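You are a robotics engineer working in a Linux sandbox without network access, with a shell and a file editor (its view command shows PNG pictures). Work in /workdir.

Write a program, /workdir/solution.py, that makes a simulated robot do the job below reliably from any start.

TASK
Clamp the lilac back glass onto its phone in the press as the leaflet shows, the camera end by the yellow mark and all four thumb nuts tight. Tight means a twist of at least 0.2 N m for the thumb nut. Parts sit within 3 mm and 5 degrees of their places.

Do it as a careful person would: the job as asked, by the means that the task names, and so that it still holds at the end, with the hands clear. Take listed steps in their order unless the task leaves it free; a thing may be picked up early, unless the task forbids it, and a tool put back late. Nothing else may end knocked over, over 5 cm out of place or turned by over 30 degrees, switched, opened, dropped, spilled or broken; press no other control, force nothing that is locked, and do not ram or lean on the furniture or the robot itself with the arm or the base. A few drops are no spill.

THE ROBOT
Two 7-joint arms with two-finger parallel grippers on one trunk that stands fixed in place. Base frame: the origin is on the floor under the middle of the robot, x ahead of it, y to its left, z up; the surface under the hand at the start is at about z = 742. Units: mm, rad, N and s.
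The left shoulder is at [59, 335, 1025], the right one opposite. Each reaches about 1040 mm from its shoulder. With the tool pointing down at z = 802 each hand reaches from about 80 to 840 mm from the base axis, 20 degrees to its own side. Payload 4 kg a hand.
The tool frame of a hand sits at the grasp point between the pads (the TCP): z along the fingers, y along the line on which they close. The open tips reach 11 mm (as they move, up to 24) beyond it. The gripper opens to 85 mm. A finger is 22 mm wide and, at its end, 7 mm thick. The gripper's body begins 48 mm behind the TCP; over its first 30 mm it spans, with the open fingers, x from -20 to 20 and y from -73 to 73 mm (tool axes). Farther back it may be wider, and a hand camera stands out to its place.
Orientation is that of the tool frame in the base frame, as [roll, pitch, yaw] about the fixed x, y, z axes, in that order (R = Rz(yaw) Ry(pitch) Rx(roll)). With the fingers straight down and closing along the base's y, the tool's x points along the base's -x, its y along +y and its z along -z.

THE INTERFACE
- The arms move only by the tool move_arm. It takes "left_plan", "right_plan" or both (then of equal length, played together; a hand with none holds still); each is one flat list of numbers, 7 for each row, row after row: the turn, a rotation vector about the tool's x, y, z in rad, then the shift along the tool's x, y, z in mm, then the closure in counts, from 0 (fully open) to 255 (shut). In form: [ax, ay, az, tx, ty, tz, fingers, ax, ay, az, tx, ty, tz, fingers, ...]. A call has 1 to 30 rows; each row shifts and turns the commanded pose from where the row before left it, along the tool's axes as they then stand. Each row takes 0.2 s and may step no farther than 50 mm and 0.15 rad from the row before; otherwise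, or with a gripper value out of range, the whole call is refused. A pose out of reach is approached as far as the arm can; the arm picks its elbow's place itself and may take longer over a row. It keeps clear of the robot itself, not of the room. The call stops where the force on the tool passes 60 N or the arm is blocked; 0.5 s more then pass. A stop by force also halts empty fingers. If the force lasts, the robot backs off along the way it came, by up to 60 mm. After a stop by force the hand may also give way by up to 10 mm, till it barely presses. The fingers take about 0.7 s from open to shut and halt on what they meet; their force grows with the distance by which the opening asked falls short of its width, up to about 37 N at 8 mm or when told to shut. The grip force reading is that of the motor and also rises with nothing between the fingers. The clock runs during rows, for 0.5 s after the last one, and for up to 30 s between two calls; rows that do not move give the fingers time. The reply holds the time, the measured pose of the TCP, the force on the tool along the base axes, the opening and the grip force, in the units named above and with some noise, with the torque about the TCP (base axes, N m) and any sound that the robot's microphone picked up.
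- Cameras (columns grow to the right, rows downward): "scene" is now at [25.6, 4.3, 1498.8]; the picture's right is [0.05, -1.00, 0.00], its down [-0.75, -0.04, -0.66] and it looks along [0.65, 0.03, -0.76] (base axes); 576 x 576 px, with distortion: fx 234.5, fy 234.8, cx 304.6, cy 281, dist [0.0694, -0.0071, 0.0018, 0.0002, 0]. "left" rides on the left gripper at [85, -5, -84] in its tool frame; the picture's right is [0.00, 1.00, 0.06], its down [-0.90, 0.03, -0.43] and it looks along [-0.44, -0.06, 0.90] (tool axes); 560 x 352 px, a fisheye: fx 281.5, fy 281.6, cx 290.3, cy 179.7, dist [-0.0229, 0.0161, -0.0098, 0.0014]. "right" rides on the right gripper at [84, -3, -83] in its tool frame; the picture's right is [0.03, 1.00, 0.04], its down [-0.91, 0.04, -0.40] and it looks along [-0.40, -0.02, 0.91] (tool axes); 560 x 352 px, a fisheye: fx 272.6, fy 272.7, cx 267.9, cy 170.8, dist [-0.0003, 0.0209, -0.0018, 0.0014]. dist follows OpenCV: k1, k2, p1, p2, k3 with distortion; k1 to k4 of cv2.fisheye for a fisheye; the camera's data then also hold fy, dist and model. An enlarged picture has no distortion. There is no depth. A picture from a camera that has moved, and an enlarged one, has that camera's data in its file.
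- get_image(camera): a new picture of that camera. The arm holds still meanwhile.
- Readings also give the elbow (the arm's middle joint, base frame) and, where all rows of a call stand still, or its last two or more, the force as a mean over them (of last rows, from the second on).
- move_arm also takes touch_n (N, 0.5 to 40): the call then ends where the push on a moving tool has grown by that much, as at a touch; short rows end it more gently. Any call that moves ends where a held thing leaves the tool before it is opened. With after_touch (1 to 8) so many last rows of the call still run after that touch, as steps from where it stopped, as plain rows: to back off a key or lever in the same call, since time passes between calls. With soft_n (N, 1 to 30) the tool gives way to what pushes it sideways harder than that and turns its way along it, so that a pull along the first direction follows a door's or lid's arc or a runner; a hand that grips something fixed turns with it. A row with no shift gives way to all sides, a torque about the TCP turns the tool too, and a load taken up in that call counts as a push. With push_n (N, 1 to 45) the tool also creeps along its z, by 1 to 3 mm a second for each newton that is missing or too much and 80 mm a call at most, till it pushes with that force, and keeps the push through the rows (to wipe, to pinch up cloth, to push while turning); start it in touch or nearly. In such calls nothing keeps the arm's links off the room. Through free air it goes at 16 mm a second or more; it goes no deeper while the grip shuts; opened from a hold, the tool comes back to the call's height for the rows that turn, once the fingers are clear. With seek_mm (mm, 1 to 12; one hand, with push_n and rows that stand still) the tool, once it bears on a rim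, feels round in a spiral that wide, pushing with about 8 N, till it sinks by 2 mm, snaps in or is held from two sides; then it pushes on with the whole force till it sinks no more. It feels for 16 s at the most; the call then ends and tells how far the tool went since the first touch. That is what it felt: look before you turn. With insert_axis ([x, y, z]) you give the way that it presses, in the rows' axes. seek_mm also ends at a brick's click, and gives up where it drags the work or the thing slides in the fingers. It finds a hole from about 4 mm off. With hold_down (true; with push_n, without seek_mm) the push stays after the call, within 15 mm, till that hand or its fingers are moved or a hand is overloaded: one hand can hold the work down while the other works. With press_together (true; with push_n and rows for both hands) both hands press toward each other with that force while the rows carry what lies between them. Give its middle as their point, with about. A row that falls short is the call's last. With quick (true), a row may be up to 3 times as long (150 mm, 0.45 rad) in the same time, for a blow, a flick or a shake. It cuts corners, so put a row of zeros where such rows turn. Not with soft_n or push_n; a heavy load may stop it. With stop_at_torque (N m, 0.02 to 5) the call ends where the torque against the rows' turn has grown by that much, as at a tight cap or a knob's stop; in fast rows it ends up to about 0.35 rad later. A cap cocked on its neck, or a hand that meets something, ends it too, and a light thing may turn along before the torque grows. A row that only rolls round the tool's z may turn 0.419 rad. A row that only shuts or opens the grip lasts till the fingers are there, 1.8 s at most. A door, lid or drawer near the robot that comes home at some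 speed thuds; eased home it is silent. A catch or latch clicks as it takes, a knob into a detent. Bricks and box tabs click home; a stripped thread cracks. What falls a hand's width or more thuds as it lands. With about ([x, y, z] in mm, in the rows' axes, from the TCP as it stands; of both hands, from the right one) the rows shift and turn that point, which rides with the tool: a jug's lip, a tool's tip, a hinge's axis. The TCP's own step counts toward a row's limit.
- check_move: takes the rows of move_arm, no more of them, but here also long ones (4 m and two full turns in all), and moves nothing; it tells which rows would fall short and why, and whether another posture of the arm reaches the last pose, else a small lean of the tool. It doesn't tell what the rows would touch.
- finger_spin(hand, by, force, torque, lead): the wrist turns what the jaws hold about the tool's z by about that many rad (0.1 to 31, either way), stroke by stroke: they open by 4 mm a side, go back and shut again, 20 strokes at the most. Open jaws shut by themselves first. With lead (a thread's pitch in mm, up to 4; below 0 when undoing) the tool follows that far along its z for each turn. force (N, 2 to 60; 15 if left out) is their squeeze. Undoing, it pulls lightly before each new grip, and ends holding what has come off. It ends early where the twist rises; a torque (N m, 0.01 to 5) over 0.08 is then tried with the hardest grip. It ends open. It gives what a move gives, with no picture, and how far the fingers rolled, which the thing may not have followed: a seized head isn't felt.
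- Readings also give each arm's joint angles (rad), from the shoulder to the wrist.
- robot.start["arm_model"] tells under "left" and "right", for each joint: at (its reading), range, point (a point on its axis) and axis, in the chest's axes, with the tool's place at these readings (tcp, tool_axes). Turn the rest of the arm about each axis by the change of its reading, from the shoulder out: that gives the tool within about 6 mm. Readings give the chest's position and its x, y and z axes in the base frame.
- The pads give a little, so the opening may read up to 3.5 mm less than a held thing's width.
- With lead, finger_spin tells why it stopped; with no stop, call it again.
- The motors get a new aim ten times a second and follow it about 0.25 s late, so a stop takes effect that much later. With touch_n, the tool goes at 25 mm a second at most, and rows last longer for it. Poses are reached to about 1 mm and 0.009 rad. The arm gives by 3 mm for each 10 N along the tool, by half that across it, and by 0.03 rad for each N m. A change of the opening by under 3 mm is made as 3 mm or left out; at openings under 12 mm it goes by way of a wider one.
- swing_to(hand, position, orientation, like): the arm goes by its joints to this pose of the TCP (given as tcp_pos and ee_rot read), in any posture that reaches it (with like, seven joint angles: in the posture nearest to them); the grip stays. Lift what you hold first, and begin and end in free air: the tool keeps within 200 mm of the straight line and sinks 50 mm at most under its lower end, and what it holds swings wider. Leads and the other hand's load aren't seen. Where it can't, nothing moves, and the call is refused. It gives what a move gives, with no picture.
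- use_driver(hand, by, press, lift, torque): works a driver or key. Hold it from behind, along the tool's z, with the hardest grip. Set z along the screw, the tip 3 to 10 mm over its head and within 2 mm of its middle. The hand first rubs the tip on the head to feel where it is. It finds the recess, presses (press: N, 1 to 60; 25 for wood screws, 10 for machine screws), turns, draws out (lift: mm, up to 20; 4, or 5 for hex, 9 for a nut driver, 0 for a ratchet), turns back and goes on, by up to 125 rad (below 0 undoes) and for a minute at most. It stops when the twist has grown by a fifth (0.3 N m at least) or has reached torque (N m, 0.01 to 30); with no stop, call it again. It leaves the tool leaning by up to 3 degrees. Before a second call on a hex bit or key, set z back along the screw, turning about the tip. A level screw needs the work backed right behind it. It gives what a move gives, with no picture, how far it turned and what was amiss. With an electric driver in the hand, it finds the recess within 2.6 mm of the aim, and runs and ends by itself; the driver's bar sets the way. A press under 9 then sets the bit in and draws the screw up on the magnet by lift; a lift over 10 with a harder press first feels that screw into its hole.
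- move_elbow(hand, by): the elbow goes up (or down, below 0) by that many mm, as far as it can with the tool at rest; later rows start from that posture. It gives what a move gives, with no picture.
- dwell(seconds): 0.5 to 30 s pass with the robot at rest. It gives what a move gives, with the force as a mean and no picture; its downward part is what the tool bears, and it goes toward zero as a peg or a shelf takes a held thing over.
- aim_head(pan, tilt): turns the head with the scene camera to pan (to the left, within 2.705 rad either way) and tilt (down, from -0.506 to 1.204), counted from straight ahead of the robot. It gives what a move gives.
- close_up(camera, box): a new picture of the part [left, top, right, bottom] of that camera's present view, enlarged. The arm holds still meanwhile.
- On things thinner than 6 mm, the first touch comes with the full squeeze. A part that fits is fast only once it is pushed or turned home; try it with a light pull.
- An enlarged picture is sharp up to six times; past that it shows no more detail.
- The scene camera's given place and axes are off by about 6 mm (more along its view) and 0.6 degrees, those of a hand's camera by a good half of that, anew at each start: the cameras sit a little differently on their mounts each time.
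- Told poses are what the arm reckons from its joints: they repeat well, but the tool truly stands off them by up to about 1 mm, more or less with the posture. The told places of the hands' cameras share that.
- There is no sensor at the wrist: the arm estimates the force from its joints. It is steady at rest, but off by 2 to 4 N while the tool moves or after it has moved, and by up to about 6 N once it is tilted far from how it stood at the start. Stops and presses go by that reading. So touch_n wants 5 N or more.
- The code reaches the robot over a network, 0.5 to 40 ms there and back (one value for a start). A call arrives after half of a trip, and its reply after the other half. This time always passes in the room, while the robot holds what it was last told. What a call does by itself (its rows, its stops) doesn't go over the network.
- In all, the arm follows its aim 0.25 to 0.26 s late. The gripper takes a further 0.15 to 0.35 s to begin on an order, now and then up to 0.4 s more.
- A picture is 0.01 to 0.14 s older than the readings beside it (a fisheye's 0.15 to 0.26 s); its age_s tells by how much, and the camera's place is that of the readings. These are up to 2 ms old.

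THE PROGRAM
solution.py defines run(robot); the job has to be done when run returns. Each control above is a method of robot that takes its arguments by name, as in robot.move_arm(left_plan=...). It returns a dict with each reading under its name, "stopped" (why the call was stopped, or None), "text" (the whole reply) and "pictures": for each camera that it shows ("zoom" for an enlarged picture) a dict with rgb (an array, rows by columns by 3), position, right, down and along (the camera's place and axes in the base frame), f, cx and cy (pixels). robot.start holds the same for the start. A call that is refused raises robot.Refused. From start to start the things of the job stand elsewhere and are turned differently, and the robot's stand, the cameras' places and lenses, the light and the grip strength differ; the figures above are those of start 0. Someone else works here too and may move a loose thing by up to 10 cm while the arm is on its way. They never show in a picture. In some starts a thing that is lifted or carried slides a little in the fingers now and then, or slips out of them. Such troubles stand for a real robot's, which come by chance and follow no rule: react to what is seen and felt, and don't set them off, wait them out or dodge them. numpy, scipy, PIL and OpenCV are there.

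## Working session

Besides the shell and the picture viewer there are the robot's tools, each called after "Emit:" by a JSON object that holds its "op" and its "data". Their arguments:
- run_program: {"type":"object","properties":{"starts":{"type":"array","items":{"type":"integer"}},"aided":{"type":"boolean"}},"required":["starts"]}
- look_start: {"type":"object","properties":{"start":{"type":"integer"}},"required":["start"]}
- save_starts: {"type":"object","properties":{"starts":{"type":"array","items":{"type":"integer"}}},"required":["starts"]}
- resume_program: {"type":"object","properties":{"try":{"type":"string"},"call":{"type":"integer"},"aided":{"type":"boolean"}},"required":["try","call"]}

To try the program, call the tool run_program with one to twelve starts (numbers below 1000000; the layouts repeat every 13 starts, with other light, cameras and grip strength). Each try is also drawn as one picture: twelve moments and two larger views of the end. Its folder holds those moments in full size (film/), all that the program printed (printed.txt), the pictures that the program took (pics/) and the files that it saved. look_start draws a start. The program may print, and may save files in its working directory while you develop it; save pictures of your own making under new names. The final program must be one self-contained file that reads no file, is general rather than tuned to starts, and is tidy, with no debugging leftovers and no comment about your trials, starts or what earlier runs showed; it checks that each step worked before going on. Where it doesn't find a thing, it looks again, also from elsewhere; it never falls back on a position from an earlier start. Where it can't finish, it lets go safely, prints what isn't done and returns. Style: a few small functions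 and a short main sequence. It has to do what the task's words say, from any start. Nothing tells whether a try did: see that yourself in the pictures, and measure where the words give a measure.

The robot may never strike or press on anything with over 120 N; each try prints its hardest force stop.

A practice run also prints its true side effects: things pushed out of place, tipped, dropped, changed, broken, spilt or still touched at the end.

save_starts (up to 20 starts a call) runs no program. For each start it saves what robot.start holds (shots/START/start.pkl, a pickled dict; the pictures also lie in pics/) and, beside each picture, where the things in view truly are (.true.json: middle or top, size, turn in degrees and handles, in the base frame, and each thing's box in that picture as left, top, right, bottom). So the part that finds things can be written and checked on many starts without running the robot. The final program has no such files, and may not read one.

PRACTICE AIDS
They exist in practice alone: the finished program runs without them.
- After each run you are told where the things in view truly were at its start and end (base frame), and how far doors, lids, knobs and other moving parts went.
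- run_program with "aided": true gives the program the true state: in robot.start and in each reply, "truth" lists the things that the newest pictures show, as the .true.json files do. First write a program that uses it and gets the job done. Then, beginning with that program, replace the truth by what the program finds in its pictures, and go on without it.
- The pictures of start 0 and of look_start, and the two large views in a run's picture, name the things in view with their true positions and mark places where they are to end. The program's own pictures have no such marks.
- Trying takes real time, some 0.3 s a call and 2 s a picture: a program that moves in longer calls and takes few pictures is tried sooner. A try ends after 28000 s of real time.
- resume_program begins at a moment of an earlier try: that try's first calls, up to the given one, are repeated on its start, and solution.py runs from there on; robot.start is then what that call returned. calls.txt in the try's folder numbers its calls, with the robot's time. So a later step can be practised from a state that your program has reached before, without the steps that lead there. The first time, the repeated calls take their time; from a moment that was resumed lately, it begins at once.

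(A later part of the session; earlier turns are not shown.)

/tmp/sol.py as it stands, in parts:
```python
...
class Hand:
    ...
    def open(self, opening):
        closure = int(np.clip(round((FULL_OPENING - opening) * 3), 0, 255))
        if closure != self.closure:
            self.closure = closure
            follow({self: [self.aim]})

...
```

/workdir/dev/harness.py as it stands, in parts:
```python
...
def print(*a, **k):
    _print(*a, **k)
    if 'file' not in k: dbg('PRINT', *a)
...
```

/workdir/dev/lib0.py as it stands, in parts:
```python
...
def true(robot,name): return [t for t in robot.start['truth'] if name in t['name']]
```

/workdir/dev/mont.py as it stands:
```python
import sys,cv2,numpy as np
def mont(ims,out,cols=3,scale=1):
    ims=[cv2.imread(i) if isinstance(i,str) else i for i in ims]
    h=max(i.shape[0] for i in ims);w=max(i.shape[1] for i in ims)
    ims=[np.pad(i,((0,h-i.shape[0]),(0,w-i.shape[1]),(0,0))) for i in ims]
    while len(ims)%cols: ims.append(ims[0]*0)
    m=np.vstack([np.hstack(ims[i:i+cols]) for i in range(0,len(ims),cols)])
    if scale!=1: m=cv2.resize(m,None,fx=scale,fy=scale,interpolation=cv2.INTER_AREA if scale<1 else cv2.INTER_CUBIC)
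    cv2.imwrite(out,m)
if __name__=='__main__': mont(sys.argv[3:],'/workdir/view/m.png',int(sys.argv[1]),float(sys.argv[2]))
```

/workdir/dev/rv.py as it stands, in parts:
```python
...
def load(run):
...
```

```bash
cd /workdir/dev && cat p7_put.py p8_main.py harness.py e8.py e10.py
```

```text
# ---------------------------------------------------------------- putting in

WIDE = (5, 3.5, 2.5, 1.5, 1, 0.7, 0.7)
FIRST_TURNS, TWIST = 2, 0.35


def measure_grip(hand):
    """Sees how the held part sits in the fingers."""
    kind, pose = hand.load.kind, hand.pose @ hand.load.pose
    view = hand.look(apply(pose, [0, 0, kind.size[2] / 2]), 0.6 * kind.size[0] + 14)
    spread = (4, 4, 2, 2, 2, 2 * bool(kind.period))
    near, far = refine(kind, pose, view, spread), refine(kind, pose, view, spread, WIDE)
    pose, score = far if far[1] > near[1] + 0.1 else near
    if score < 0.6 or not hand.holds(kind):
        raise Retry("it has slid in the fingers")
    hand.load.pose = inv(hand.pose) @ pose
    if lean(hand.load.pose) > LEAN_LIMIT + 5:
        raise Retry("it has tipped in the fingers")


def measure_press(job, hand):
    """Corrects the pose of the press by its outline, and then by the studs that the held part goes on."""
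    face, kind = job.face(), hand.load.kind
    boxes = [body(kind, hand.pose @ hand.load.pose, 1)] + job.stack() * (face.kind is PRESS)
    view = hand.look(apply(hand.pose, [35, 0, 70]), 110, boxes)
    pose, score = refine(face.kind, job.press @ face.pose, view, (3, 3, 0, 0, 0, 1), WIDE[1:])
    if score < 0.4:
        raise Retry("the press isn't where it was")
    job.press = pose @ inv(face.pose)
    tops = apply(job.press, [(*stud, STUD_TOP) for stud in STUDS])
    tops = tops[np.argsort(norm(tops - apply(hand.pose, [35, 0, 0]), axis=1))][:{PLATE: 2, SPACER: 1, NUT: 1}.get(kind, 0)]
    if len(tops) and view.sees(tops).all():
        seen = np.array([find_stud(hand.look(top, 20), top) for top in tops])
        spin = wrap(bearing(seen[0] - seen[-1]) - bearing(tops[0] - tops[-1]))
        job.press = upright(seen.mean(axis=0), spin) @ shift(*-tops.mean(axis=0)) @ job.press


def way_in(load, seat):
    """Poses of a part, from its seat, on its way in. A flat part dips one end between the stops first."""
    entry = (END_PIN_TOP if load.kind is STOP else BED + STOP.size[2] if load.kind in FLAT else STUD_TOP) - seat[2, 3]
    if load.kind not in FLAT:
        return [shift(z=entry + 3), shift(z=-1)]
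    dip, end = min(3.0, entry - 0.5), np.sign(load.pose[0, 0]) * load.kind.size[0] / 2
    slant = shift(end) @ turn(y=np.degrees((dip + 2.5) / (2 * end))) @ shift(-end)
    back, forth = shift(-2 * np.sign(end)), shift(0.5 * np.sign(end), 0, entry - dip)
    return [shift(z=entry + 3) @ back @ slant, shift(z=entry - dip) @ back @ slant, forth @ slant, forth, shift(z=-0.7)]


def sink(hand, height):
    """Goes straight down to this height, and on after each touch for as long as it gains. Gives what is left."""
    last = np.inf
    while height + 1.5 < hand.pose[2, 3] < last - 1:
        last = hand.pose[2, 3]
        hand.move(shift(z=height - hand.aim[2, 3]) @ hand.aim, step=1.5, rest=1, touch_n=13)
    return hand.pose[2, 3] - height


def put(job, hand, seat):
    """Carries the held part to the press, lines it up with its seat by sight, lowers it and lets go."""
    load = hand.load
    seat = inv(job.press) @ easiest(hand, load, job.press @ seat)
    way, above = way_in(load, seat), shift(z=STUD_TOP + 9 - seat[2, 3])

    def tool(offset):
        return job.press @ seat @ offset @ inv(load.pose)

    hand.travel(shift(*apply(turn(z=yaw_of(tool(above))), (-22, 0, 0))) @ tool(above), job.floor(), step=30)
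    measure_grip(hand)
    measure_press(job, hand)
    hand.go(tool(above), tool(way[0]), step=20)
    measure_grip(hand)
    hand.go(tool(way[0]))
    bottom = tool(way[-1])[2, 3]
    hand.move(*map(tool, way[1:]), step=1.5, rest=1, touch_n=13)
    if load.kind is NUT or (load.kind not in FLAT and hand.pose[2, 3] > bottom + 3.5):
        hand.move(hand.aim, rest=2, push_n=8, seek_mm=3, insert_axis=(-hand.aim[2, :3]).tolist())
    short = sink(hand, bottom)
    measure_grip(hand)
    dbg("SEAT", load.kind.name, six(inv(job.press @ seat) @ hand.pose @ load.pose))
    if short > 3.5 - min(0, GRIPS[load.kind][1] + 2):
        raise Retry("it doesn't go down into its seat")
    hand.open(GRIPS[load.kind][0] + 8)
    hand.load = None


def seen_in_place(job, hand, kind, seat):
    """Looks at a seat from above. Gives the pose of the part that sits there, or None."""
    pose = job.press @ seat
    yaw = yaw_of(hand.aim) if apart(hand.aim, pose) < 10 else hand.outward(pose[:, 3])
    job.use(hand).travel(tool_pose(pose[:3, 3] + [0, 0, 85], yaw), job.floor(), step=25)
    view = hand.look(apply(pose, [0, 0, kind.size[2]]), 0.6 * kind.size[0] + 14)
    seen, score = refine(kind, pose, view, (3, 3, 1, 1, 1, 2 * bool(kind.period)), WIDE[2:])
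    near = apart(seen, pose) < 3.5 and abs(seen[2, 3] - pose[2, 3]) < 3 and lean(seen) < 2.5
    return seen if near and score > 0.55 else None


def inspect(job, hand, kind, seat):
    seen = seen_in_place(job, hand, kind, seat)
    if seen is None:
        raise Retry("it doesn't sit in its place")
    return seen


def install(job, kind, seat):
    if job.mishap is not None and seen_in_place(job, job.busy, kind, seat) is not None:
        return job.fitted.append(Thing(kind, seat))
    if job.mishap is not None:
        survey(job, job.mishap)
        hunt(job, kind, job.mishap)
    hand = pick(job, kind, seat)
    put(job, hand, seat)
    if kind is NUT:
        hand.go(tips_at(apply(job.press @ seat, [0, 0, GRIPS[NUT][1]]), yaw_of(hand.aim), GRIPS[NUT][0]))
        hand.spin(2 * np.pi * FIRST_TURNS)
        seat = seat @ shift(z=-FIRST_TURNS)
    inspect(job, hand, kind, seat)
    job.fitted.append(Thing(kind, seat))


def tighten(job, nut):
    """Runs a nut down till it holds against the twist asked."""
    place = apply(job.press @ nut.pose, [0, 0, GRIPS[NUT][1]])
    hand = job.use(job.nearest_hand(place))
    hand.travel(tool_pose(place + [0, 0, 82], hand.outward(place)), job.floor())
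    hand.open(GRIPS[NUT][0] + 10)
    place[:2] = inspect(job, hand, NUT, nut.pose)[:2, 3]
    hand.go(tips_at(place, hand.outward(place), GRIPS[NUT][0]), step=15)
    for _ in range(4):
        reply = hand.spin(20, torque=TWIST)
        dbg({k: v for k, v in reply.items() if not k.startswith(('pictures', 'truth', 'text', 'left', 'right', 'chest', 'head'))})
        if "stopped" in reply["text"]:
            break
    nut.pose[2, 3] = NUT_HOME
    inspect(job, hand, NUT, nut.pose)


def carry_home(job):
    """Lifts the closed press by its knob and stands it where it was at first."""
    width, tips = GRIPS[PLATE]
    knob = apply(job.face().pose, [0, 0, tips])
    home = upright((*job.home[:2, 3], job.mat()), yaw_of(job.home))
    hand = job.use(job.nearest_hand(home[:, 3]))
    grasp = tips_at(knob, hand.outward(job.press[:, 3]) - yaw_of(job.press), width)
    hand.travel(shift(z=45) @ job.press @ grasp, job.floor())
    hand.open(width + 14)
    job.press = inspect(job, hand, PLATE, job.face().pose) @ inv(job.face().pose)
    job.press = upright((*job.press[:2, 3], hand.table), yaw_of(job.press))
    hand.go(job.press @ grasp, step=15)
    hand.open(0)
    hand.move(shift(z=14) @ job.press @ grasp, step=4)
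    hand.move(shift(z=12) @ home @ grasp, step=12)
    hand.move(home @ grasp, step=3)
    hand.open(width + 14)
    job.press = home
    inspect(job, hand, PLATE, job.face().pose)


# ---------------------------------------------------------------- the sequence

def free_hand(job):
    """Brings the busy hand up and leaves it empty."""
    hand = job.busy
    if not (hand.load and hand.holds(hand.load.kind)):
        hand.load = None
        hand.open(hand.opening + 12)
    hand.move(hand.lifted(hand.aim, job.floor()), step=15)
    if hand.load:
        set_down(job, hand)


def attempt(job, name, step, *details):
    """Does a step. After a mishap it frees the hand, finds the press anew and tries again."""
    job.mishap, job.failed = None, []
    for _ in range(5):
        try:
            if job.mishap is not None:
                free_hand(job)
                set_up(job)
            return step(job, *details)
        except (Retry, job.hands[0].robot.Refused) as mishap:
            print(f"{name}: {mishap}")
            job.mishap = job.busy.pose[:2, 3]
    raise GiveUp(f"{name} failed again and again")




# ======== DEV HARNESS
import pickle as _pk, time as _tm, sys as _sys, traceback as _tb
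np.set_printoptions(suppress=True, linewidth=170, precision=1)
_D = dict(calls=0, pics=0, t=0, log=[], truth=None, out=None)
def six(p): return np.r_[p[:3, 3], Rotation.from_matrix(p[:3, :3]).as_euler('xyz', degrees=True)]
def dbg(*a):
    if _D['out'] is None: _D['out'] = open('dbg.txt', 'w')
    print(f"[{_D['calls']} {_D['t']:.0f}s]", *a, file=_D['out'], flush=True)
class Proxy:
    def __init__(s, r): s.r = r; s.start = r.start; s.Refused = r.Refused
    def __getattr__(s, n):
        if n.startswith('__'): raise AttributeError(n)
        def call(**k):
            r = getattr(s.r, n)(**k); _D['calls'] += 1; _D['t'] = r.get('t', _D['t']); _D['last'] = r
            if r.get('pictures'): _D['pics'] += 1
            if r.get('truth') and r.get('pictures'): _D['truth'] = r['truth']
            if n not in ('close_up', 'get_image'):
                side = k.get('hand') or ('left' if 'left_plan' in k else 'right')
                extra = [l for l in r['text'].split('\n') if not l.startswith(('left_', 'right_', 'chest', 't:', 'head', 'left joints', 'right joints'))]
                dbg('  .', n[:4], side[0], np.array(r[side + '_tcp_pos']), np.degrees(r[side + '_ee_rot']), 'w', r[side + '_grip_width'], r[side + '_gripper_force'], 'F', r[side + '_force'], 'Tz', r[side + '_torque'][2], 'q', np.array(r[side + '_joint angles'])[[2, 4, 5, 6]], {a: b for a, b in k.items() if 'plan' not in a} or '', *extra)
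            return r
        return call
_look, _refine = Hand.look, refine
def look(self, *a, **k):
    v = _look(self, *a, **k); v.n = _D['pics']; v.truth = _D['truth']; v.tool = self.pose; v.side = self.side; v.opening = self.opening
    _D['log'].append(('view', v.n, {a: b for a, b in v.__dict__.items() if a != 'rgb'})); return v
Hand.look = look
def refine(kind, guess, view, spread, *a, **k):
    p, q = _refine(kind, guess, view, spread, *a, **k); by = _sys._getframe(1).f_code.co_name
    _D['log'].append(('fit', view.n, dict(kind=kind.name, guess=guess, pose=p, q=q, spread=spread, by=by, boxes=list(view.boxes))))
    T = [t for t in view.truth or [] if all(w in t['name'] for w in kind.name.split())]
    T = min(T, key=lambda t: norm(np.array(t['centre'][:2]) - p[:2, 3])) if T else None
    dbg(f'fit#{view.n}', by, kind.name, six(p), f'q={q:.2f}', 'd', six(inv(guess) @ p), *(('true', T['centre'][:2], T['foot_top_z'][0], T['yaw'], T['tilt']) if T else ()))
    return p, q
_find_stud = find_stud
def find_stud(view, top):
    p = _find_stud(view, top); dbg(f'stud#{view.n}', p, 'd', p - top); _D['log'].append(('stud', view.n, dict(top=top, seen=p))); return p
_print = print
def print(*a, **k):
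    _print(*a, **k)
    if 'file' not in k: dbg('PRINT', *a)
def checkpoint(job, name):
    dbg('CHECKPOINT', name)
    class P(_pk.Pickler):
        def persistent_id(s, o):
            if isinstance(o, Proxy): return 'robot'
            if isinstance(o, Kind): return o.name
            if isinstance(o, type) and o.__name__ in ('Hand', 'Job', 'Thing'): return o.__name__
    with open(f"ck{_D['calls']}.pkl", 'wb') as f: P(f).dump(job)
def restore(robot, path):
    class U(_pk.Unpickler):
        def persistent_load(s, i):
            return robot if i == 'robot' else globals().get(i) or [k for k in globals().values() if isinstance(k, Kind) and k.name == i][0]
    return U(open(path, 'rb')).load()
_run = globals().get('run')
def run(robot):
    _D['t0'] = _tm.time()
    try: dev(Proxy(robot))
    except Exception: print(_tb.format_exc()[-130:]); dbg(_tb.format_exc())
    finally: _pk.dump(_D['log'], open('log.pkl', 'wb')); print('real', round(_tm.time() - _D['t0']))
def tru(robot, name, near=None, cam='scene'):
    T = [t for t in robot.get_image(camera=cam)['truth'] if name in t['name']]
    t = min(T, key=lambda t: norm(np.array(t['centre'][:2]) - near[:2])) if near is not None else T[0]
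    dbg('TRUE', t['name'], t['centre'], t['foot_top_z'], t['yaw'], t['tilt'], {k: v for k, v in t.items() if k not in ('name', 'centre', 'foot_top_z', 'yaw', 'tilt', 'size', 'box')})
    return upright((*t['centre'][:2], t['foot_top_z'][0]), t['yaw'])
QUICK=0
if QUICK: FIRST_TURNS=0.15
def dev(robot):
    job=Job([Hand(robot,s) for s in('left','right')])
    attempt(job,'set up',set_up)
    for h in job.hands: dbg('CAL',six(h.correction),h.table,six(job.press))
    attempt(job,'survey',survey,*LOOKOUTS[:3])
    for t in job.loose: dbg('LOOSE',t.kind.name,six(t.pose))
    checkpoint(job,'surveyed %d'%len(job.loose))
    for kind,seat in STEPS:
        attempt(job,kind.name,install,kind,seat);checkpoint(job,kind.name)
    if QUICK: return
    for nut in job.fitted[-4:]: attempt(job,'tighten',tighten,nut)
    attempt(job,'home',carry_home)
    for h in job.hands: h.park()
def dev(robot):
    h=Hand(robot,'right');table=742
    for name,near,w,spot,n in (('nut',(604,-123),26,(470,-250),4),('stop',(642,-199),48,(420,-200),4),('spacer',(699,-105),16,(520,-250),2)):
        p=tru(robot,name,np.array(near),cam='right' if name=='spacer' else 'scene');yaw=wrap(yaw_of(p)+90,180) if name=='stop' else 0
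        for i in range(n):
            g=tips_at(p[:3,3]+[0,0,1],yaw,w,-20 if i or name!='spacer' else 0)@shift(2)
            h.open(w+14);h.travel(shift(z=25)@g,830);h.move(g,step=4,touch_n=9);h.open(w-9)
            h.move(shift(z=30)@h.aim,step=10)
            r=tips_at((*spot,table+1),90,w,65)
            h.go(shift(z=30)@r);h.move(r,step=3,touch_n=7);h.open(w+12);h.move(shift(z=40)@h.aim,step=10)
            h.travel(tool_pose((spot[0],spot[1]-5,table+95),90),830);h.open(85.3)
            p=tru(robot,name,np.array(spot),cam='right');yaw=90
            h.look(p[:3,3]+[0,0,8],32)
        h.travel(tool_pose((640,-130,900),0),830)
```

```bash
cd /workdir/dev && cat fake.py lg.sh rv.py ed.py; ./lg.sh 023_start0 1 400 200 | grep -v "^ *[0-9]* *move\|close_up" | head -60
```

```text
"""kinematic smoke test: python3 fake.py [slip_probability] [n]"""
import pickle,json,glob,sys,traceback,random,io,contextlib
src=''.join(open(f).read() for f in sorted(glob.glob('/workdir/dev/p[0-9]_*.py')));open('/tmp/sol.py','w').write(src)
exec(compile(src,'/tmp/sol.py','exec'))
def dbg(*a):pass
def six(p):return 0
def checkpoint(*a):pass
if 'run' not in globals(): exec(open('/workdir/dev/e8.py').read());run=dev
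ALL=(PRESS,STOP,PAD,PHONE,GLASS,WINDOW_PAD,PLATE,SPACER,NUT)
class Fake:
    class Refused(Exception):pass
    def __init__(s,n,p):
        s.start=pickle.load(open(f'/workdir/shots/{n}/start.pkl','rb'));s.p=p;s.calls=0
        T=json.load(open(f'/workdir/shots/{n}/pics/000_scene.true.json'));T=T if isinstance(T,list) else T['things']
        s.T=[Thing([k for k in ALL if all(w in t['name'].split() for w in k.name.split())][0],upright((*t['centre'][:2],t['foot_top_z'][0]),t['yaw'])) for t in T]
        s.press=s.T[0];s.table=s.press.pose[2,3]-2
        s.H={x:Hand(s,x) for x in('left','right')};s.held={'left':[],'right':[]}
    def reply(s,stop=None,text=''):
        r=dict(stopped=stop,text=text,pictures={},t=0);s.calls+=1
        for x,h in s.H.items(): r.update({x+'_tcp_pos':h.pose[:3,3].tolist(),x+'_ee_rot':Rotation.from_matrix(h.pose[:3,:3]).as_euler('xyz').tolist(),x+'_grip_width':float(h.opening),x+'_force':[0,0,0],x+'_torque':[0,0,0],x+'_joint angles':[0]*6+[-h.sign*np.radians(h.roll(h.pose))]})
        return r
    def settle(s,t):
        l=inv(s.press.pose)@t.pose
        for k,seat in STEPS:
            if k is t.kind and apart(l,seat)<2: t.pose=shift(z=seat[2,3]-l[2,3])@t.pose;return
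        rack=t.kind in FLAT and t.pose[1,3]>220 and t.pose[0,3]>600
        t.pose=upright((*t.pose[:2,3],s.table+(45 if abs(l[0,3])<95 and abs(l[1,3])<55 and t.kind is not PRESS else 16 if rack else 2*(t.pose[0,3]>590))),yaw_of(t.pose))
    def move_arm(s,left_plan=None,right_plan=None,**o):
        P={x:np.reshape(p,(-1,7)) for x,p in(('left',left_plan),('right',right_plan)) if p is not None};json.dumps([left_plan,right_plan,o])
        for x,rows in P.items():
            assert 1<=len(rows)<=30 and norm(rows[:,:3],axis=1).max()<=.15 and norm(rows[:,3:6],axis=1).max()<=50,'refused'
            h=s.H[x]
            for r in rows:
                old=h.pose;h.pose=h.pose@shift(*r[3:6])@turn(*np.degrees(r[:3]));ask=max(0,85.3-r[6]/3);tip=apply(h.pose,[0,0,tip_depth(h.opening)])
                if norm(apply(h.pose,[0,0,-WRIST_TO_TCP])-h.shoulder)>ARM_SPAN+12: h.pose=old;return s.reply(None,SHORT)
                if s.held[x] and ask>h.opening:
                    if len(s.held[x])==1: s.settle(s.held[x][0][0])
                    s.held[x]=[]
                if not s.held[x]:
                    for t in s.T[::-1]:
                        l=apply(inv(t.pose),tip);w=6 if t.kind is PRESS else GRIPS[t.kind][0]
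                        if ask<w<h.opening and (min(norm(l[:2]-STUDS,axis=1))<12 and l[2]<45 if t.kind is PRESS else abs(l[0])<(40 if t.kind in FLAT else 7) and abs(l[1])<7 and abs(l[2]-GRIPS[t.kind][1]-2)<7):
                            on=[u for u in s.T if apart(u.pose,s.press.pose)<95] if t.kind is PLATE and getattr(s,'spun',0) else [t]
                            s.held[x]=[(u,inv(h.pose)@u.pose) for u in on];ask=w;break
                    h.opening=ask
                    for t in s.T:
                        l=apply(inv(t.pose),apply(old,[0,0,tip_depth(h.opening)]));d=(h.pose-old)[:3,3];m=apply(inv(t.pose),tip)
                        if t.kind is GLASS and 'push_n' in o and abs(l[0])<62 and abs(l[1])<29: z=t.pose[2,3];t.pose=h.pose@inv(old)@t.pose;t.pose[2,3]=z
                        elif t.kind in FLAT+(STOP,) and o.get('touch_n')==15 and l[2]<12 and abs(m[0])<t.kind.size[0]/2+11 and abs(m[1])<t.kind.size[1]/2+11: t.pose=shift(d[0],d[1])@t.pose
                for t,g in s.held[x]: t.pose=h.pose@g
                if len(s.held[x])==1 and norm(r[3:6])>10 and random.random()<s.p: s.settle(s.held[x][0][0]);s.held[x]=[];h.opening=max(0,85.3-r[6]/3);return s.reply('the held thing left the tool')
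                l=apply(inv(s.press.pose),tip)
                if not s.held[x] and norm(l[:2])<25 and l[2]<16: h.pose=shift(z=16-l[2])@h.pose;return s.reply('touch')
                if tip[2]<s.table-8 and tip[0]>320: h.pose=old;return s.reply('touch')
        return s.reply()
    def close_up(s,camera,box):
        h=s.H[camera];f,c,_=h.lens;b=np.reshape(box,(2,2));a=(b.mean(0)-c)/f;p=h.pose@h.mount@turn(*np.degrees([-a[1],a[0],0]));json.dumps(box)
        return dict(pictures={'zoom':dict(rgb=np.zeros((560,560,3),np.uint8),position=p[:3,3],right=p[:3,0],down=p[:3,1],along=p[:3,2],f=280/np.tan((b[1]-b[0]).max()/2/f),cx=280,cy=280)})
    def finger_spin(s,hand,by,**o):
        json.dumps([by,o]);s.H[hand].opening=40;s.spun=1;s.held[hand]=[]
        n=min([t for t in s.T if t.kind is NUT],key=lambda t:apart(t.pose,s.H[hand].pose));left=n.pose[2,3]-s.press.pose[2,3]-NUT_HOME;d=min(left,min(by,15)/6.28);n.pose=shift(z=-d)@n.pose
        r=s.reply('it turns too hard, at about 0.60 N m' if d==left else None,'stopped: it turns too hard, at about 0.60 N m'*bool(d==left));r['fingers rolled']=d*6.28;return r
def same(k,a,b): return b@turn(z=k.period*round(wrap(yaw_of(a)-yaw_of(b))/k.period) if k.period else yaw_of(a)-yaw_of(b))
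def refine(kind,guess,view,spread,*a,**k):
    t=min([t for t in W.T if t.kind is kind],key=lambda t:norm((t.pose-guess)[:,3]),default=None)
    return (same(kind,guess,t.pose),.95) if t and norm((t.pose-guess)[:,3])<8 else (guess,.1)
def detect(kind,view,place,radius,depth,rises=(0,),slant=0):
    return sorted([t.pose.copy() for t in W.T if t.kind is kind and norm(t.pose[:2,3]-place[:2])<radius and min(abs(t.pose[2,3]-place[2]-r) for r in rises)<max(4,depth+2) and view.sees(apply(t.pose,kind.edges[:,:3])).mean()>.4],key=lambda p:apart(p,shift(*place)))
def find_stud(view,top): return top
def one(i):
    global W
    random.seed(i);W=Fake(i%13,float(sys.argv[1]) if len(sys.argv)>1 else 0);out=io.StringIO();err=''
    try:
        with contextlib.redirect_stdout(out): run(W)
    except GiveUp as e: err='GIVEUP '+str(e)
    except Exception: err=traceback.format_exc()[-700:]
    ok=sum(any(t.kind is k and norm((inv(W.press.pose)@t.pose-seat)[:,3])<6 for t in W.T) for k,seat in STEPS)
    L=out.getvalue().strip().split('\n')
    return f'{i} placed {ok} calls {W.calls} slips {sum("slipped" in l for l in L)} {sorted(set(l for l in L if "slipped" not in l and l and "done" not in l))[:4]} {err}'
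if __name__=='__main__':
    from multiprocessing import Pool
    for r in Pool(8).imap(one,range(int(sys.argv[2]) if len(sys.argv)>2 else 13)): print(r)
#!/bin/bash
# lg.sh run from to
awk -F'[][ ]' -v a=${2:-0} -v b=${3:-99999} '$2>=a && $2<=b' /workdir/runs/$1/dbg.txt | grep -v "detect.*q=0.[0-5]" | sed -E 's/ q \[[^]]*\]//; s/ +/ /g; s/\[ /[/g; s/ \]/]/g; s/stopped in row ([0-9]+) \([a-z]+ hand\):/STOP\1/; s/the force on the tool changed by as much.*/touch/; s/, /,/g; s/ \. move / /; s/\{.touch_n.: ([0-9]+)\}/t\1/' | cut -c1-${4:-190}
"""offline: load(run) -> views {n:View}, fits"""
import os
exec(open('/workdir/dev/vis.py').read())
KINDS={k.name:k for k in list(globals().values()) if isinstance(k,Kind)}
def load(run):
    d=f'/workdir/runs/{run}';log=pickle.load(open(d+'/log.pkl','rb'))
    files=sorted(glob.glob(d+'/pics/*_zoom.png'),key=lambda f:int(os.path.basename(f).split('_')[0]))
    V=[e for e in log if e[0]=='view'];views={}
    import json
    meta=[json.load(open(f[:-4]+'.json')) for f in files]
    files=files[len(files)-len(V):] if len(files)>=len(V) else files
    for f,(_,n,st) in zip(files,V):
        v=View.__new__(View);v.__dict__.update(st);v.rgb=cv2.imread(f)[...,::-1].astype(np.float32);v.file=f;views[n]=v
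    return views,[dict(e[2],n=e[1]) for e in log if e[0]=='fit']
def show(run,ns,cols=3,scale=.8,crop=True):
    views,fits=load(run);ims=[]
    for n in ns:
        F=[f for f in fits if f['n']==n and (f['by']!='detect' or f['q']>.5)]
        if F: views[n].boxes=F[0]['boxes']
        ims.append(draw(views[n],[(KINDS[f['kind']],f['pose']) for f in F],crop))
    mont(ims,'/workdir/view/m.png',cols,scale)
if __name__=='__main__': show(sys.argv[1],[int(a) for a in sys.argv[5:]],int(sys.argv[2]),float(sys.argv[3]),int(sys.argv[4]))
def sub(f,a,b,n=1):
    s=open('/workdir/dev/'+f).read();assert s.count(a)>=1,(f,a);assert n==0 or s.count(a)==n,(f,a,s.count(a));open('/workdir/dev/'+f,'w').write(s.replace(a,b))
def between(f,a,b,new):
    s=open('/workdir/dev/'+f).read();i=s.index(a);j=s.index(b,i+1) if b else len(s);open('/workdir/dev/'+f,'w').write(s[:i]+new+s[j:])
[1 0s] TRUE thumb nut [604.0,-123.0,751.0] [744.0,758.0] -88.0 0 {}
[2 1s] r [502.9 -206.9 1032.8] [-180. 0.1 179.9] w 40.1 0.0 F [0.0,-0.4,-0.1] Tz -0.01 
[3 8s] r [614.1 -123.1 795.2] [179.9 19.9 0.2] w 40.1 0.0 F [-0.3,0.2,2.1] Tz 0.17 
[4 9s] r [614. -123. 770.] [179.9 19.9 0.3] w 40.1 0.0 F [0.3,-0.5,3.1] Tz 0.03 t9
[5 10s] r [614. -123. 770.2] [179.9 19.9 0.3] w 26.9 33.4 F [0.1,0.2,3.5] Tz 0.04 
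[6 12s] r [613.8 -123.6 800.4] [179.9 19.9 0.2] w 26.9 32.9 F [0.0,0.7,-0.9] Tz -0.07 
[7 17s] r [469.9 -271.8 792.1] [179.7 -64.8 90.4] w 26.9 33.2 F [2.6,0.0,0.7] Tz 0.39 
[8 18s] r [469.8 -271.7 791.9] [179.8 -65.3 90.4] w 26.9 33.3 F [2.7,-0.4,0.8] Tz 0.29 
[9 19s] r [469.8 -272.6 793.4] [179.8 -65.3 90.4] w 26.9 33.2 F [0.9,0.4,0.2] Tz -0.03 
[10 22s] r [470.2 -271.2 766.8] [179.8 -65.3 90.4] w 26.9 33.3 F [2.6,-2.3,1.3] Tz 0.3 t7 STOP11 touch
[11 23s] r [470.2 -271.2 766.8] [179.8 -65.3 90.4] w 38.1 0.1 F [2.7,-2.2,1.0] Tz 0.32 
[12 24s] r [470.1 -271. 806.8] [179.7 -65.2 90.4] w 38.1 0.0 F [2.6,1.9,1.3] Tz 0.21 
[13 27s] r [470.2 -255.1 836.9] [180. 0.2 89.8] w 38.1 0.0 F [-1.8,-1.0,3.5] Tz 0.06 
[14 29s] r [470.2 -255.1 836.9] [180. 0.1 89.8] w 85.3 0.0 F [-1.8,-1.1,3.5] Tz 0.06 
[15 29s] TRUE thumb nut [471.0,-254.0,755.0] [742.0,768.0] 0.0 90 {}
[17 30s] r [470.2 -255.1 836.9] [180. 0.1 89.8] w 40.1 0.0 F [-1.9,-1.1,3.7] Tz 0.06 
[18 33s] r [470.1 -244.5 793.7] [179.8 20.4 89.6] w 40.1 0.1 F [1.0,-0.8,3.7] Tz -0.12 
[19 34s] r [471.3 -243.4 793.5] [179.8 20.4 89.6] w 40.1 0.0 F [-1.9,-0.4,1.0] Tz 0.0 
[20 36s] r [471.3 -244.1 768.5] [179.9 19.9 89.6] w 40.1 0.0 F [0.1,0.4,2.1] Tz 0.11 t9
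[21 37s] r [471.3 -244.1 768.5] [179.9 19.9 89.6] w 26.9 30.8 F [0.5,1.5,1.9] Tz 0.05 
[22 38s] r [471.3 -243.8 798.8] [179.9 19.8 89.6] w 26.9 31.8 F [-0.4,-1.3,-0.9] Tz -0.04 
[23 41s] r [470.1 -272.4 792.9] [-179.8 -65.1 89.5] w 26.9 31.9 F [2.8,-0.3,1.2] Tz 0.33 
[24 44s] r [470.4 -272.1 762.] [-179.7 -65. 89.5] w 26.9 32.0 F [0.9,0.0,2.9] Tz 0.29 t7
[25 45s] r [470.4 -272.1 762.] [-179.7 -65. 89.4] w 37.7 0.0 F [1.3,-0.6,3.0] Tz 0.32 
[26 46s] r [470.4 -271.3 802.8] [-179.8 -65. 89.5] w 37.7 0.1 F [-0.1,-1.5,0.1] Tz 0.02 
[27 49s] r [470.4 -254.5 836.] [179.9 0. 89.8] w 37.7 0.1 F [1.1,-0.4,2.6] Tz -0.05 
[28 50s] r [470.4 -254.6 837.3] [179.9 -0.1 89.8] w 37.7 0.1 F [0.0,-1.9,1.6] Tz 0.1 
[29 52s] r [470.4 -254.6 837.2] [179.9 -0.1 89.8] w 84.7 0.1 F [0.0,-2.0,1.7] Tz 0.1 
[30 52s] TRUE thumb nut [470.0,-260.0,749.0] [742.0,756.0] 1.0 180 {}
[32 53s] r [470.4 -254.5 837.2] [179.9 -0.1 89.8] w 39.4 0.1 F [0.1,-1.8,1.7] Tz 0.1 
[33 55s] r [469.8 -249.4 793.4] [-179.9 19.6 90.1] w 39.4 0.0 F [-0.9,0.4,2.0] Tz 0.04 
[34 57s] r [470.6 -249.8 768.4] [-179.9 20.1 90.] w 39.4 0.0 F [-0.6,0.7,2.1] Tz 0.14 t9
[35 58s] r [470.5 -249.9 768.4] [-179.9 20.2 90.] w 26.9 34.2 F [-0.7,0.5,2.4] Tz 0.09 
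[36 59s] r [470. -250.3 798.] [-179.9 20.1 90.] w 26.9 34.5 F [0.3,-0.5,0.4] Tz -0.15 
[37 62s] r [470.4 -271.3 793.1] [179.7 -65. 90.] w 26.9 34.2 F [1.5,-1.2,2.6] Tz 0.21 
[38 65s] r [470.5 -271.2 767.] [179.7 -65. 90.] w 26.9 34.3 F [3.8,-1.8,4.8] Tz 0.4 t7 STOP10 touch
[39 66s] r [470.5 -271.2 766.9] [179.7 -65. 90.] w 37.7 0.0 F [3.7,-1.7,3.9] Tz 0.41 
[40 68s] r [470.5 -271.2 806.6] [179.7 -64.9 90.1] w 37.7 0.0 F [2.4,1.5,-0.7] Tz 0.31 
[41 71s] r [469.4 -254.7 836.9] [179.9 0. 90.1] w 37.7 0.2 F [-0.1,-1.8,2.7] Tz -0.05 
[42 72s] r [469.4 -254.7 836.9] [179.9 0. 90.1] w 85.3 0.1 F [0.1,-2.0,2.6] Tz -0.05 
[43 72s] TRUE thumb nut [471.0,-254.0,755.0] [742.0,768.0] 0.0 90 {}
[45 74s] r [469.4 -254.7 836.9] [179.9 0. 90.1] w 40.5 0.1 F [-0.1,-1.7,2.6] Tz -0.05 
[46 76s] r [470.6 -243.7 792.9] [-179.9 20. 90.] w 40.5 0.0 F [1.5,-1.0,2.6] Tz -0.04 
[47 78s] r [470.6 -243.8 769.] [-179.9 20. 90.] w 40.5 0.0 F [-1.3,0.1,1.5] Tz 0.21 t9
[48 79s] r [470.6 -243.9 769.] [-179.9 20. 90.] w 26.9 34.3 F [-1.2,0.1,1.8] Tz 0.2 
[49 80s] r [470.3 -243.8 799.4] [-179.9 20. 90.] w 26.9 34.2 F [0.2,-1.6,0.5] Tz -0.27 
[50 83s] r [470.2 -271.8 793.2] [180. -65.1 89.9] w 26.9 34.6 F [1.1,0.0,-0.6] Tz 0.12 
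[51 86s] r [469.7 -271.7 763.3] [-179.9 -65. 89.8] w 26.9 34.2 F [3.8,-1.7,3.1] Tz 0.69 t7
[52 87s] r [469.7 -271.7 763.3] [-179.9 -65. 89.8] w 37.7 0.0 F [4.0,-1.6,3.3] Tz 0.71 
[53 88s] r [469.4 -271.5 803.8] [-179.9 -64.9 89.8] w 37.7 0.1 F [2.2,-0.4,-1.5] Tz 0.18 
[54 91s] r [469.6 -254.1 837.5] [-179.9 -0.1 89.9] w 37.7 0.1 F [-1.2,-0.8,0.7] Tz 0.03 
[55 92s] r [470. -255.2 837.4] [-179.9 -0.1 89.9] w 37.7 0.0 F [0.2,-1.6,0.4] Tz 0.09 
[56 94s] r [470. -255.2 837.4] [-179.9 -0.1 89.9] w 85.3 0.2 F [0.0,-1.4,0.2] Tz 0.09 
[57 94s] TRUE thumb nut [470.0,-260.0,749.0] [742.0,756.0] 0.0 0 {}
[59 98s] r [639.2 -129.9 900.2] [-179.7 0.3 0.3] w 85.3 0.0 F [0.8,-1.1,0.0] Tz 0.04 
[60 99s] r [639.2 -129.9 900.] [-179.7 0.3 0.3] w 85.3 0.0 F [0.8,-1.2,0.0] Tz 0.04 
[61 100s] r [640.4 -129.8 899.9] [-179.7 0.3 0.3] w 85.3 0.0 F [-0.5,-0.7,-0.1] Tz 0.05 
[62 100s] TRUE end stop [642.0,-199.0,752.0] [744.0,760.0] -131.0 0 {}
[63 101s] r [640.4 -129.7 899.9] [-179.7 0.3 0.3] w 62.6 0.1 F [-0.4,-0.6,-0.1] Tz 0.04 
[64 104s] r [649.4 -204.7 792.4] [179.8 20.2 -40.8] w 62.6 0.0 F [1.7,0.5,1.4] Tz 0.22 
```

```bash
cd /workdir/dev && ./lg.sh 023_start0 64 72 170; ./lg.sh 023_start0 60 400 200 | grep TRUE; ls ../runs/023_start0/pics | grep zoom.png; python3 rv.py 023_start0 5 0.5 0 $(python3 - <<'E'
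import pickle
log=pickle.load(open('/workdir/runs/023_start0/log.pkl','rb'))
print(*[e[1] for e in log if e[0]=='view'])
E
); cat vis.py
```

```text
[64 104s] r [649.4 -204.7 792.4] [179.8 20.2 -40.8] w 62.6 0.0 F [1.7,0.5,1.4] Tz 0.22 
[65 105s] r [649.8 -204.6 793.5] [179.9 20.2 -40.8] w 62.6 0.0 F [1.1,0.0,0.3] Tz 0.1 
[66 106s] r [649.7 -204.6 793.3] [179.9 20.2 -40.8] w 62.6 0.1 F [1.3,-0.1,0.3] Tz 0.1 
[67 108s] r [649.8 -203.9 770.2] [179.8 20.1 -40.8] w 62.9 0.5 F [0.9,1.3,3.9] Tz 0.12 t9
[68 109s] r [649.3 -204.3 769.] [180. 20.1 -40.7] w 38.8 0.7 F [0.7,1.5,2.5] Tz 0.04 
[69 110s] r [648.9 -204.8 798.1] [179.8 20.1 -40.8] w 38.8 0.0 F [-0.6,-0.6,-1.5] Tz 0.06 
[70 117s] r [420.1 -220. 792.4] [-179.7 -65.2 89.8] w 38.8 0.1 F [3.5,-0.2,0.5] Tz 0.5 
[71 119s] r [420.4 -219.1 762.3] [-179.9 -65.2 90.] w 38.8 0.1 F [1.9,-0.6,0.7] Tz 0.17 t7
[72 121s] r [419.8 -219.3 761.6] [-179.9 -65.2 90.] w 59.5 0.1 F [2.8,-0.4,0.0] Tz 0.31 
[62 100s] TRUE end stop [642.0,-199.0,752.0] [744.0,760.0] -131.0 0 {}
[76 126s] TRUE end stop [642.0,-199.0,752.0] [744.0,760.0] -131.0 0 {}
[90 148s] TRUE end stop [645.0,-203.0,752.0] [744.0,760.0] -141.0 0 {}
[105 171s] TRUE end stop [647.0,-204.0,752.0] [744.0,760.0] -145.0 0 {}
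[120 194s] TRUE end stop [649.0,-204.0,752.0] [744.0,760.0] -147.0 0 {}
[123 197s] TRUE nylon spacer [699.0,-105.0,749.0] [744.0,754.0] -90.0 0 {}
[138 222s] TRUE nylon spacer [518.0,-261.0,750.0] [739.0,760.0] 0.0 90 {}
[152 244s] TRUE nylon spacer [521.0,-254.0,747.0] [742.0,752.0] -21.0 180 {}
020_zoom.png
039_zoom.png
055_zoom.png
073_zoom.png
096_zoom.png
112_zoom.png
130_zoom.png
147_zoom.png
168_zoom.png
183_zoom.png
import pickle,sys,time,glob
for f in('p1_head','p2_parts','p3_vision'): exec(open(f'/workdir/dev/{f}.py').read())
from mont import mont
np.set_printoptions(suppress=True,linewidth=170,precision=2)
def draw(view,items,crop=True,size=560):
    im=view.rgb[...,::-1].clip(0,255).astype(np.uint8).copy();lo=np.zeros(2);sc=size/im.shape[0]
    if crop and items:
        U=np.vstack([view.project(apply(p,k.edges[:,:3])) for k,p in items]).clip(0,559);w=max(np.ptp(U,axis=0).max()*1.35,40);lo=(U.min(0)+U.max(0))/2-w/2;sc=size/w
    im=cv2.warpAffine(im,np.array([[sc,0,-lo[0]*sc],[0,sc,-lo[1]*sc]]),(size,size),flags=cv2.INTER_CUBIC)
    for k,p in items:
        m=match_edges(k,p,view,1.);e=misses(m,p,view)
        for u,w,d in zip(view.project(apply(p,m[0][:,:3])),m[3],e):
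            cv2.circle(im,tuple(np.rint((u-lo)*sc*16).astype(int).tolist()),14,(0,255,0) if w>0 and abs(d)<.45 else (0,0,255),-1,cv2.LINE_AA,4)
    return im
def six(p): return np.r_[p[:3,3],Rotation.from_matrix(p[:3,:3]).as_euler('xyz',degrees=True)]
def fingers(v):
    T=shift(*v['tcp']);T[:3,:3]=v['R'];w=v['w']
    return [(T@shift(0,s*(w/2+10),-15),np.array([13,11,28+(85-w)/6])) for s in(1,-1)]+[(T@shift(0,0,-60),np.array([20,73,35]))]
```

View /workdir/view/m.png

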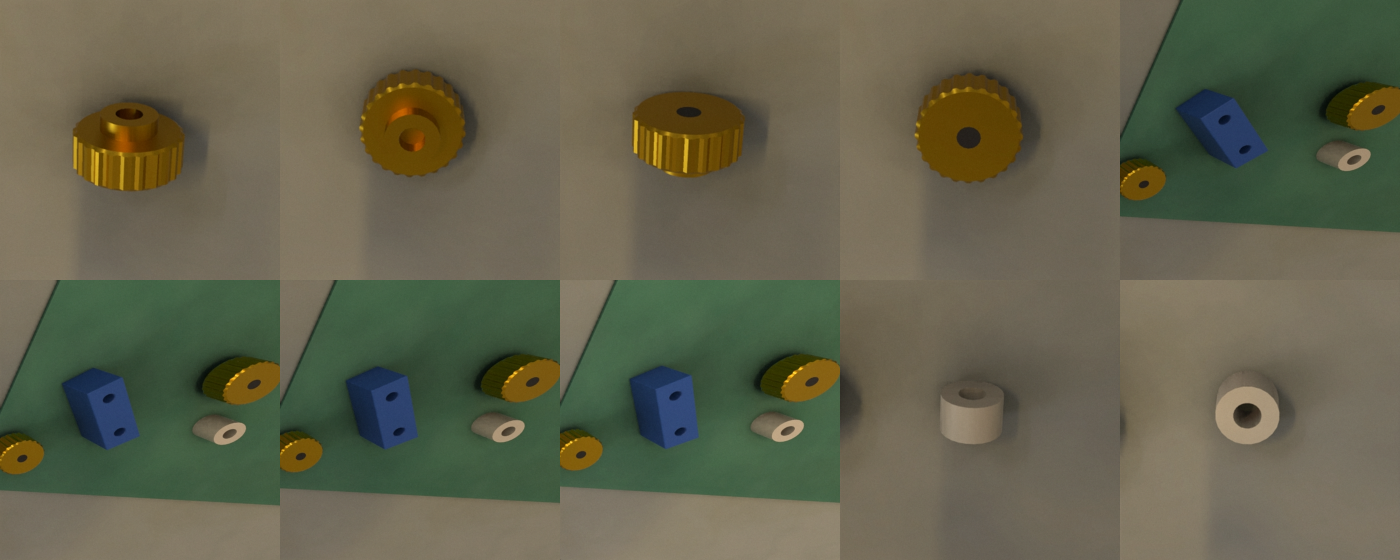

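```bash
cd /workdir/dev && python3 - <<'E'
import cv2,json,numpy as np
from mont import mont
ims=[]
for n in range(12):
    im=cv2.imread(f'/workdir/shots/{n}/pics/000_scene.png')[215:385,170:450]
    ims.append(cv2.resize(im,None,fx=1.8,fy=1.8,interpolation=cv2.INTER_CUBIC))
mont(ims,'/workdir/view/m.png',3,1)
names=set()
for n in range(13):
    T=json.load(open(f'/workdir/shots/{n}/pics/000_scene.true.json'));T=T if isinstance(T,list) else T['things']
    names|={t['name'] for t in T}
    print(n,' '.join(f"{t['name'].split()[-1][:5]}({t['centre'][0]:.0f},{t['centre'][1]:.0f},{t['yaw']:.0f})" for t in T if any(w in t['name'] for w in('base','plate','glass','plain'))))
print(names)
E
ls /workdir/runs/022_start2
```

```text
0 base(658,58,-87) pad(849,109,-103) glass(754,295,75) plate(825,-114,-79)
1 base(665,80,-92) pad(848,143,-81) glass(765,327,98) plate(849,-85,-83)
2 base(704,83,-107) pad(827,133,-104) glass(753,355,105) plate(873,-56,-88)
3 base(693,81,-100) pad(822,157,-86) glass(735,323,-95) plate(833,-113,-90)
4 base(691,30,-97) pad(835,75,-108) glass(786,283,-96) plate(845,-146,-84)
5 base(691,-12,-92) pad(819,33,-116) glass(776,245,74) plate(813,-216,-85)
6 base(691,90,-90) pad(865,142,-93) glass(730,340,-99) plate(845,-46,-83)
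7 base(709,35,-96) pad(858,58,-123) glass(785,263,100) plate(830,-178,-86)
8 base(677,-2,-81) pad(827,29,-83) glass(777,260,-97) plate(837,-205,-103)
9 base(691,37,-102) pad(877,74,-82) glass(764,282,101) plate(839,-141,-102)
10 base(701,47,-90) pad(853,98,-99) glass(740,293,-76) plate(853,-139,-85)
11 base(707,48,-101) pad(855,100,-120) glass(763,296,-93) plate(845,-108,-112)
12 base(692,-21,-118) pad(831,-39,-106) glass(767,211,82) plate(826,-243,-90)
{'nylon spacer', 'windowed silicone pad', 'press base', 'lilac back glass', 'end stop', 'pressure plate', 'freshly glued phone', 'plain silicone pad', 'thumb nut'}
calls.txt
ck104.pkl
ck149.pkl
ck199.pkl
ck219.pkl
ck240.pkl
ck278.pkl
ck319.pkl
ck340.pkl
ck362.pkl
ck386.pkl
ck407.pkl
ck432.pkl
ck457.pkl
ck484.pkl
ck510.pkl
ck84.pkl
dbg.txt
film
film.png
log.pkl
pics
printed.txt
solution.py
```

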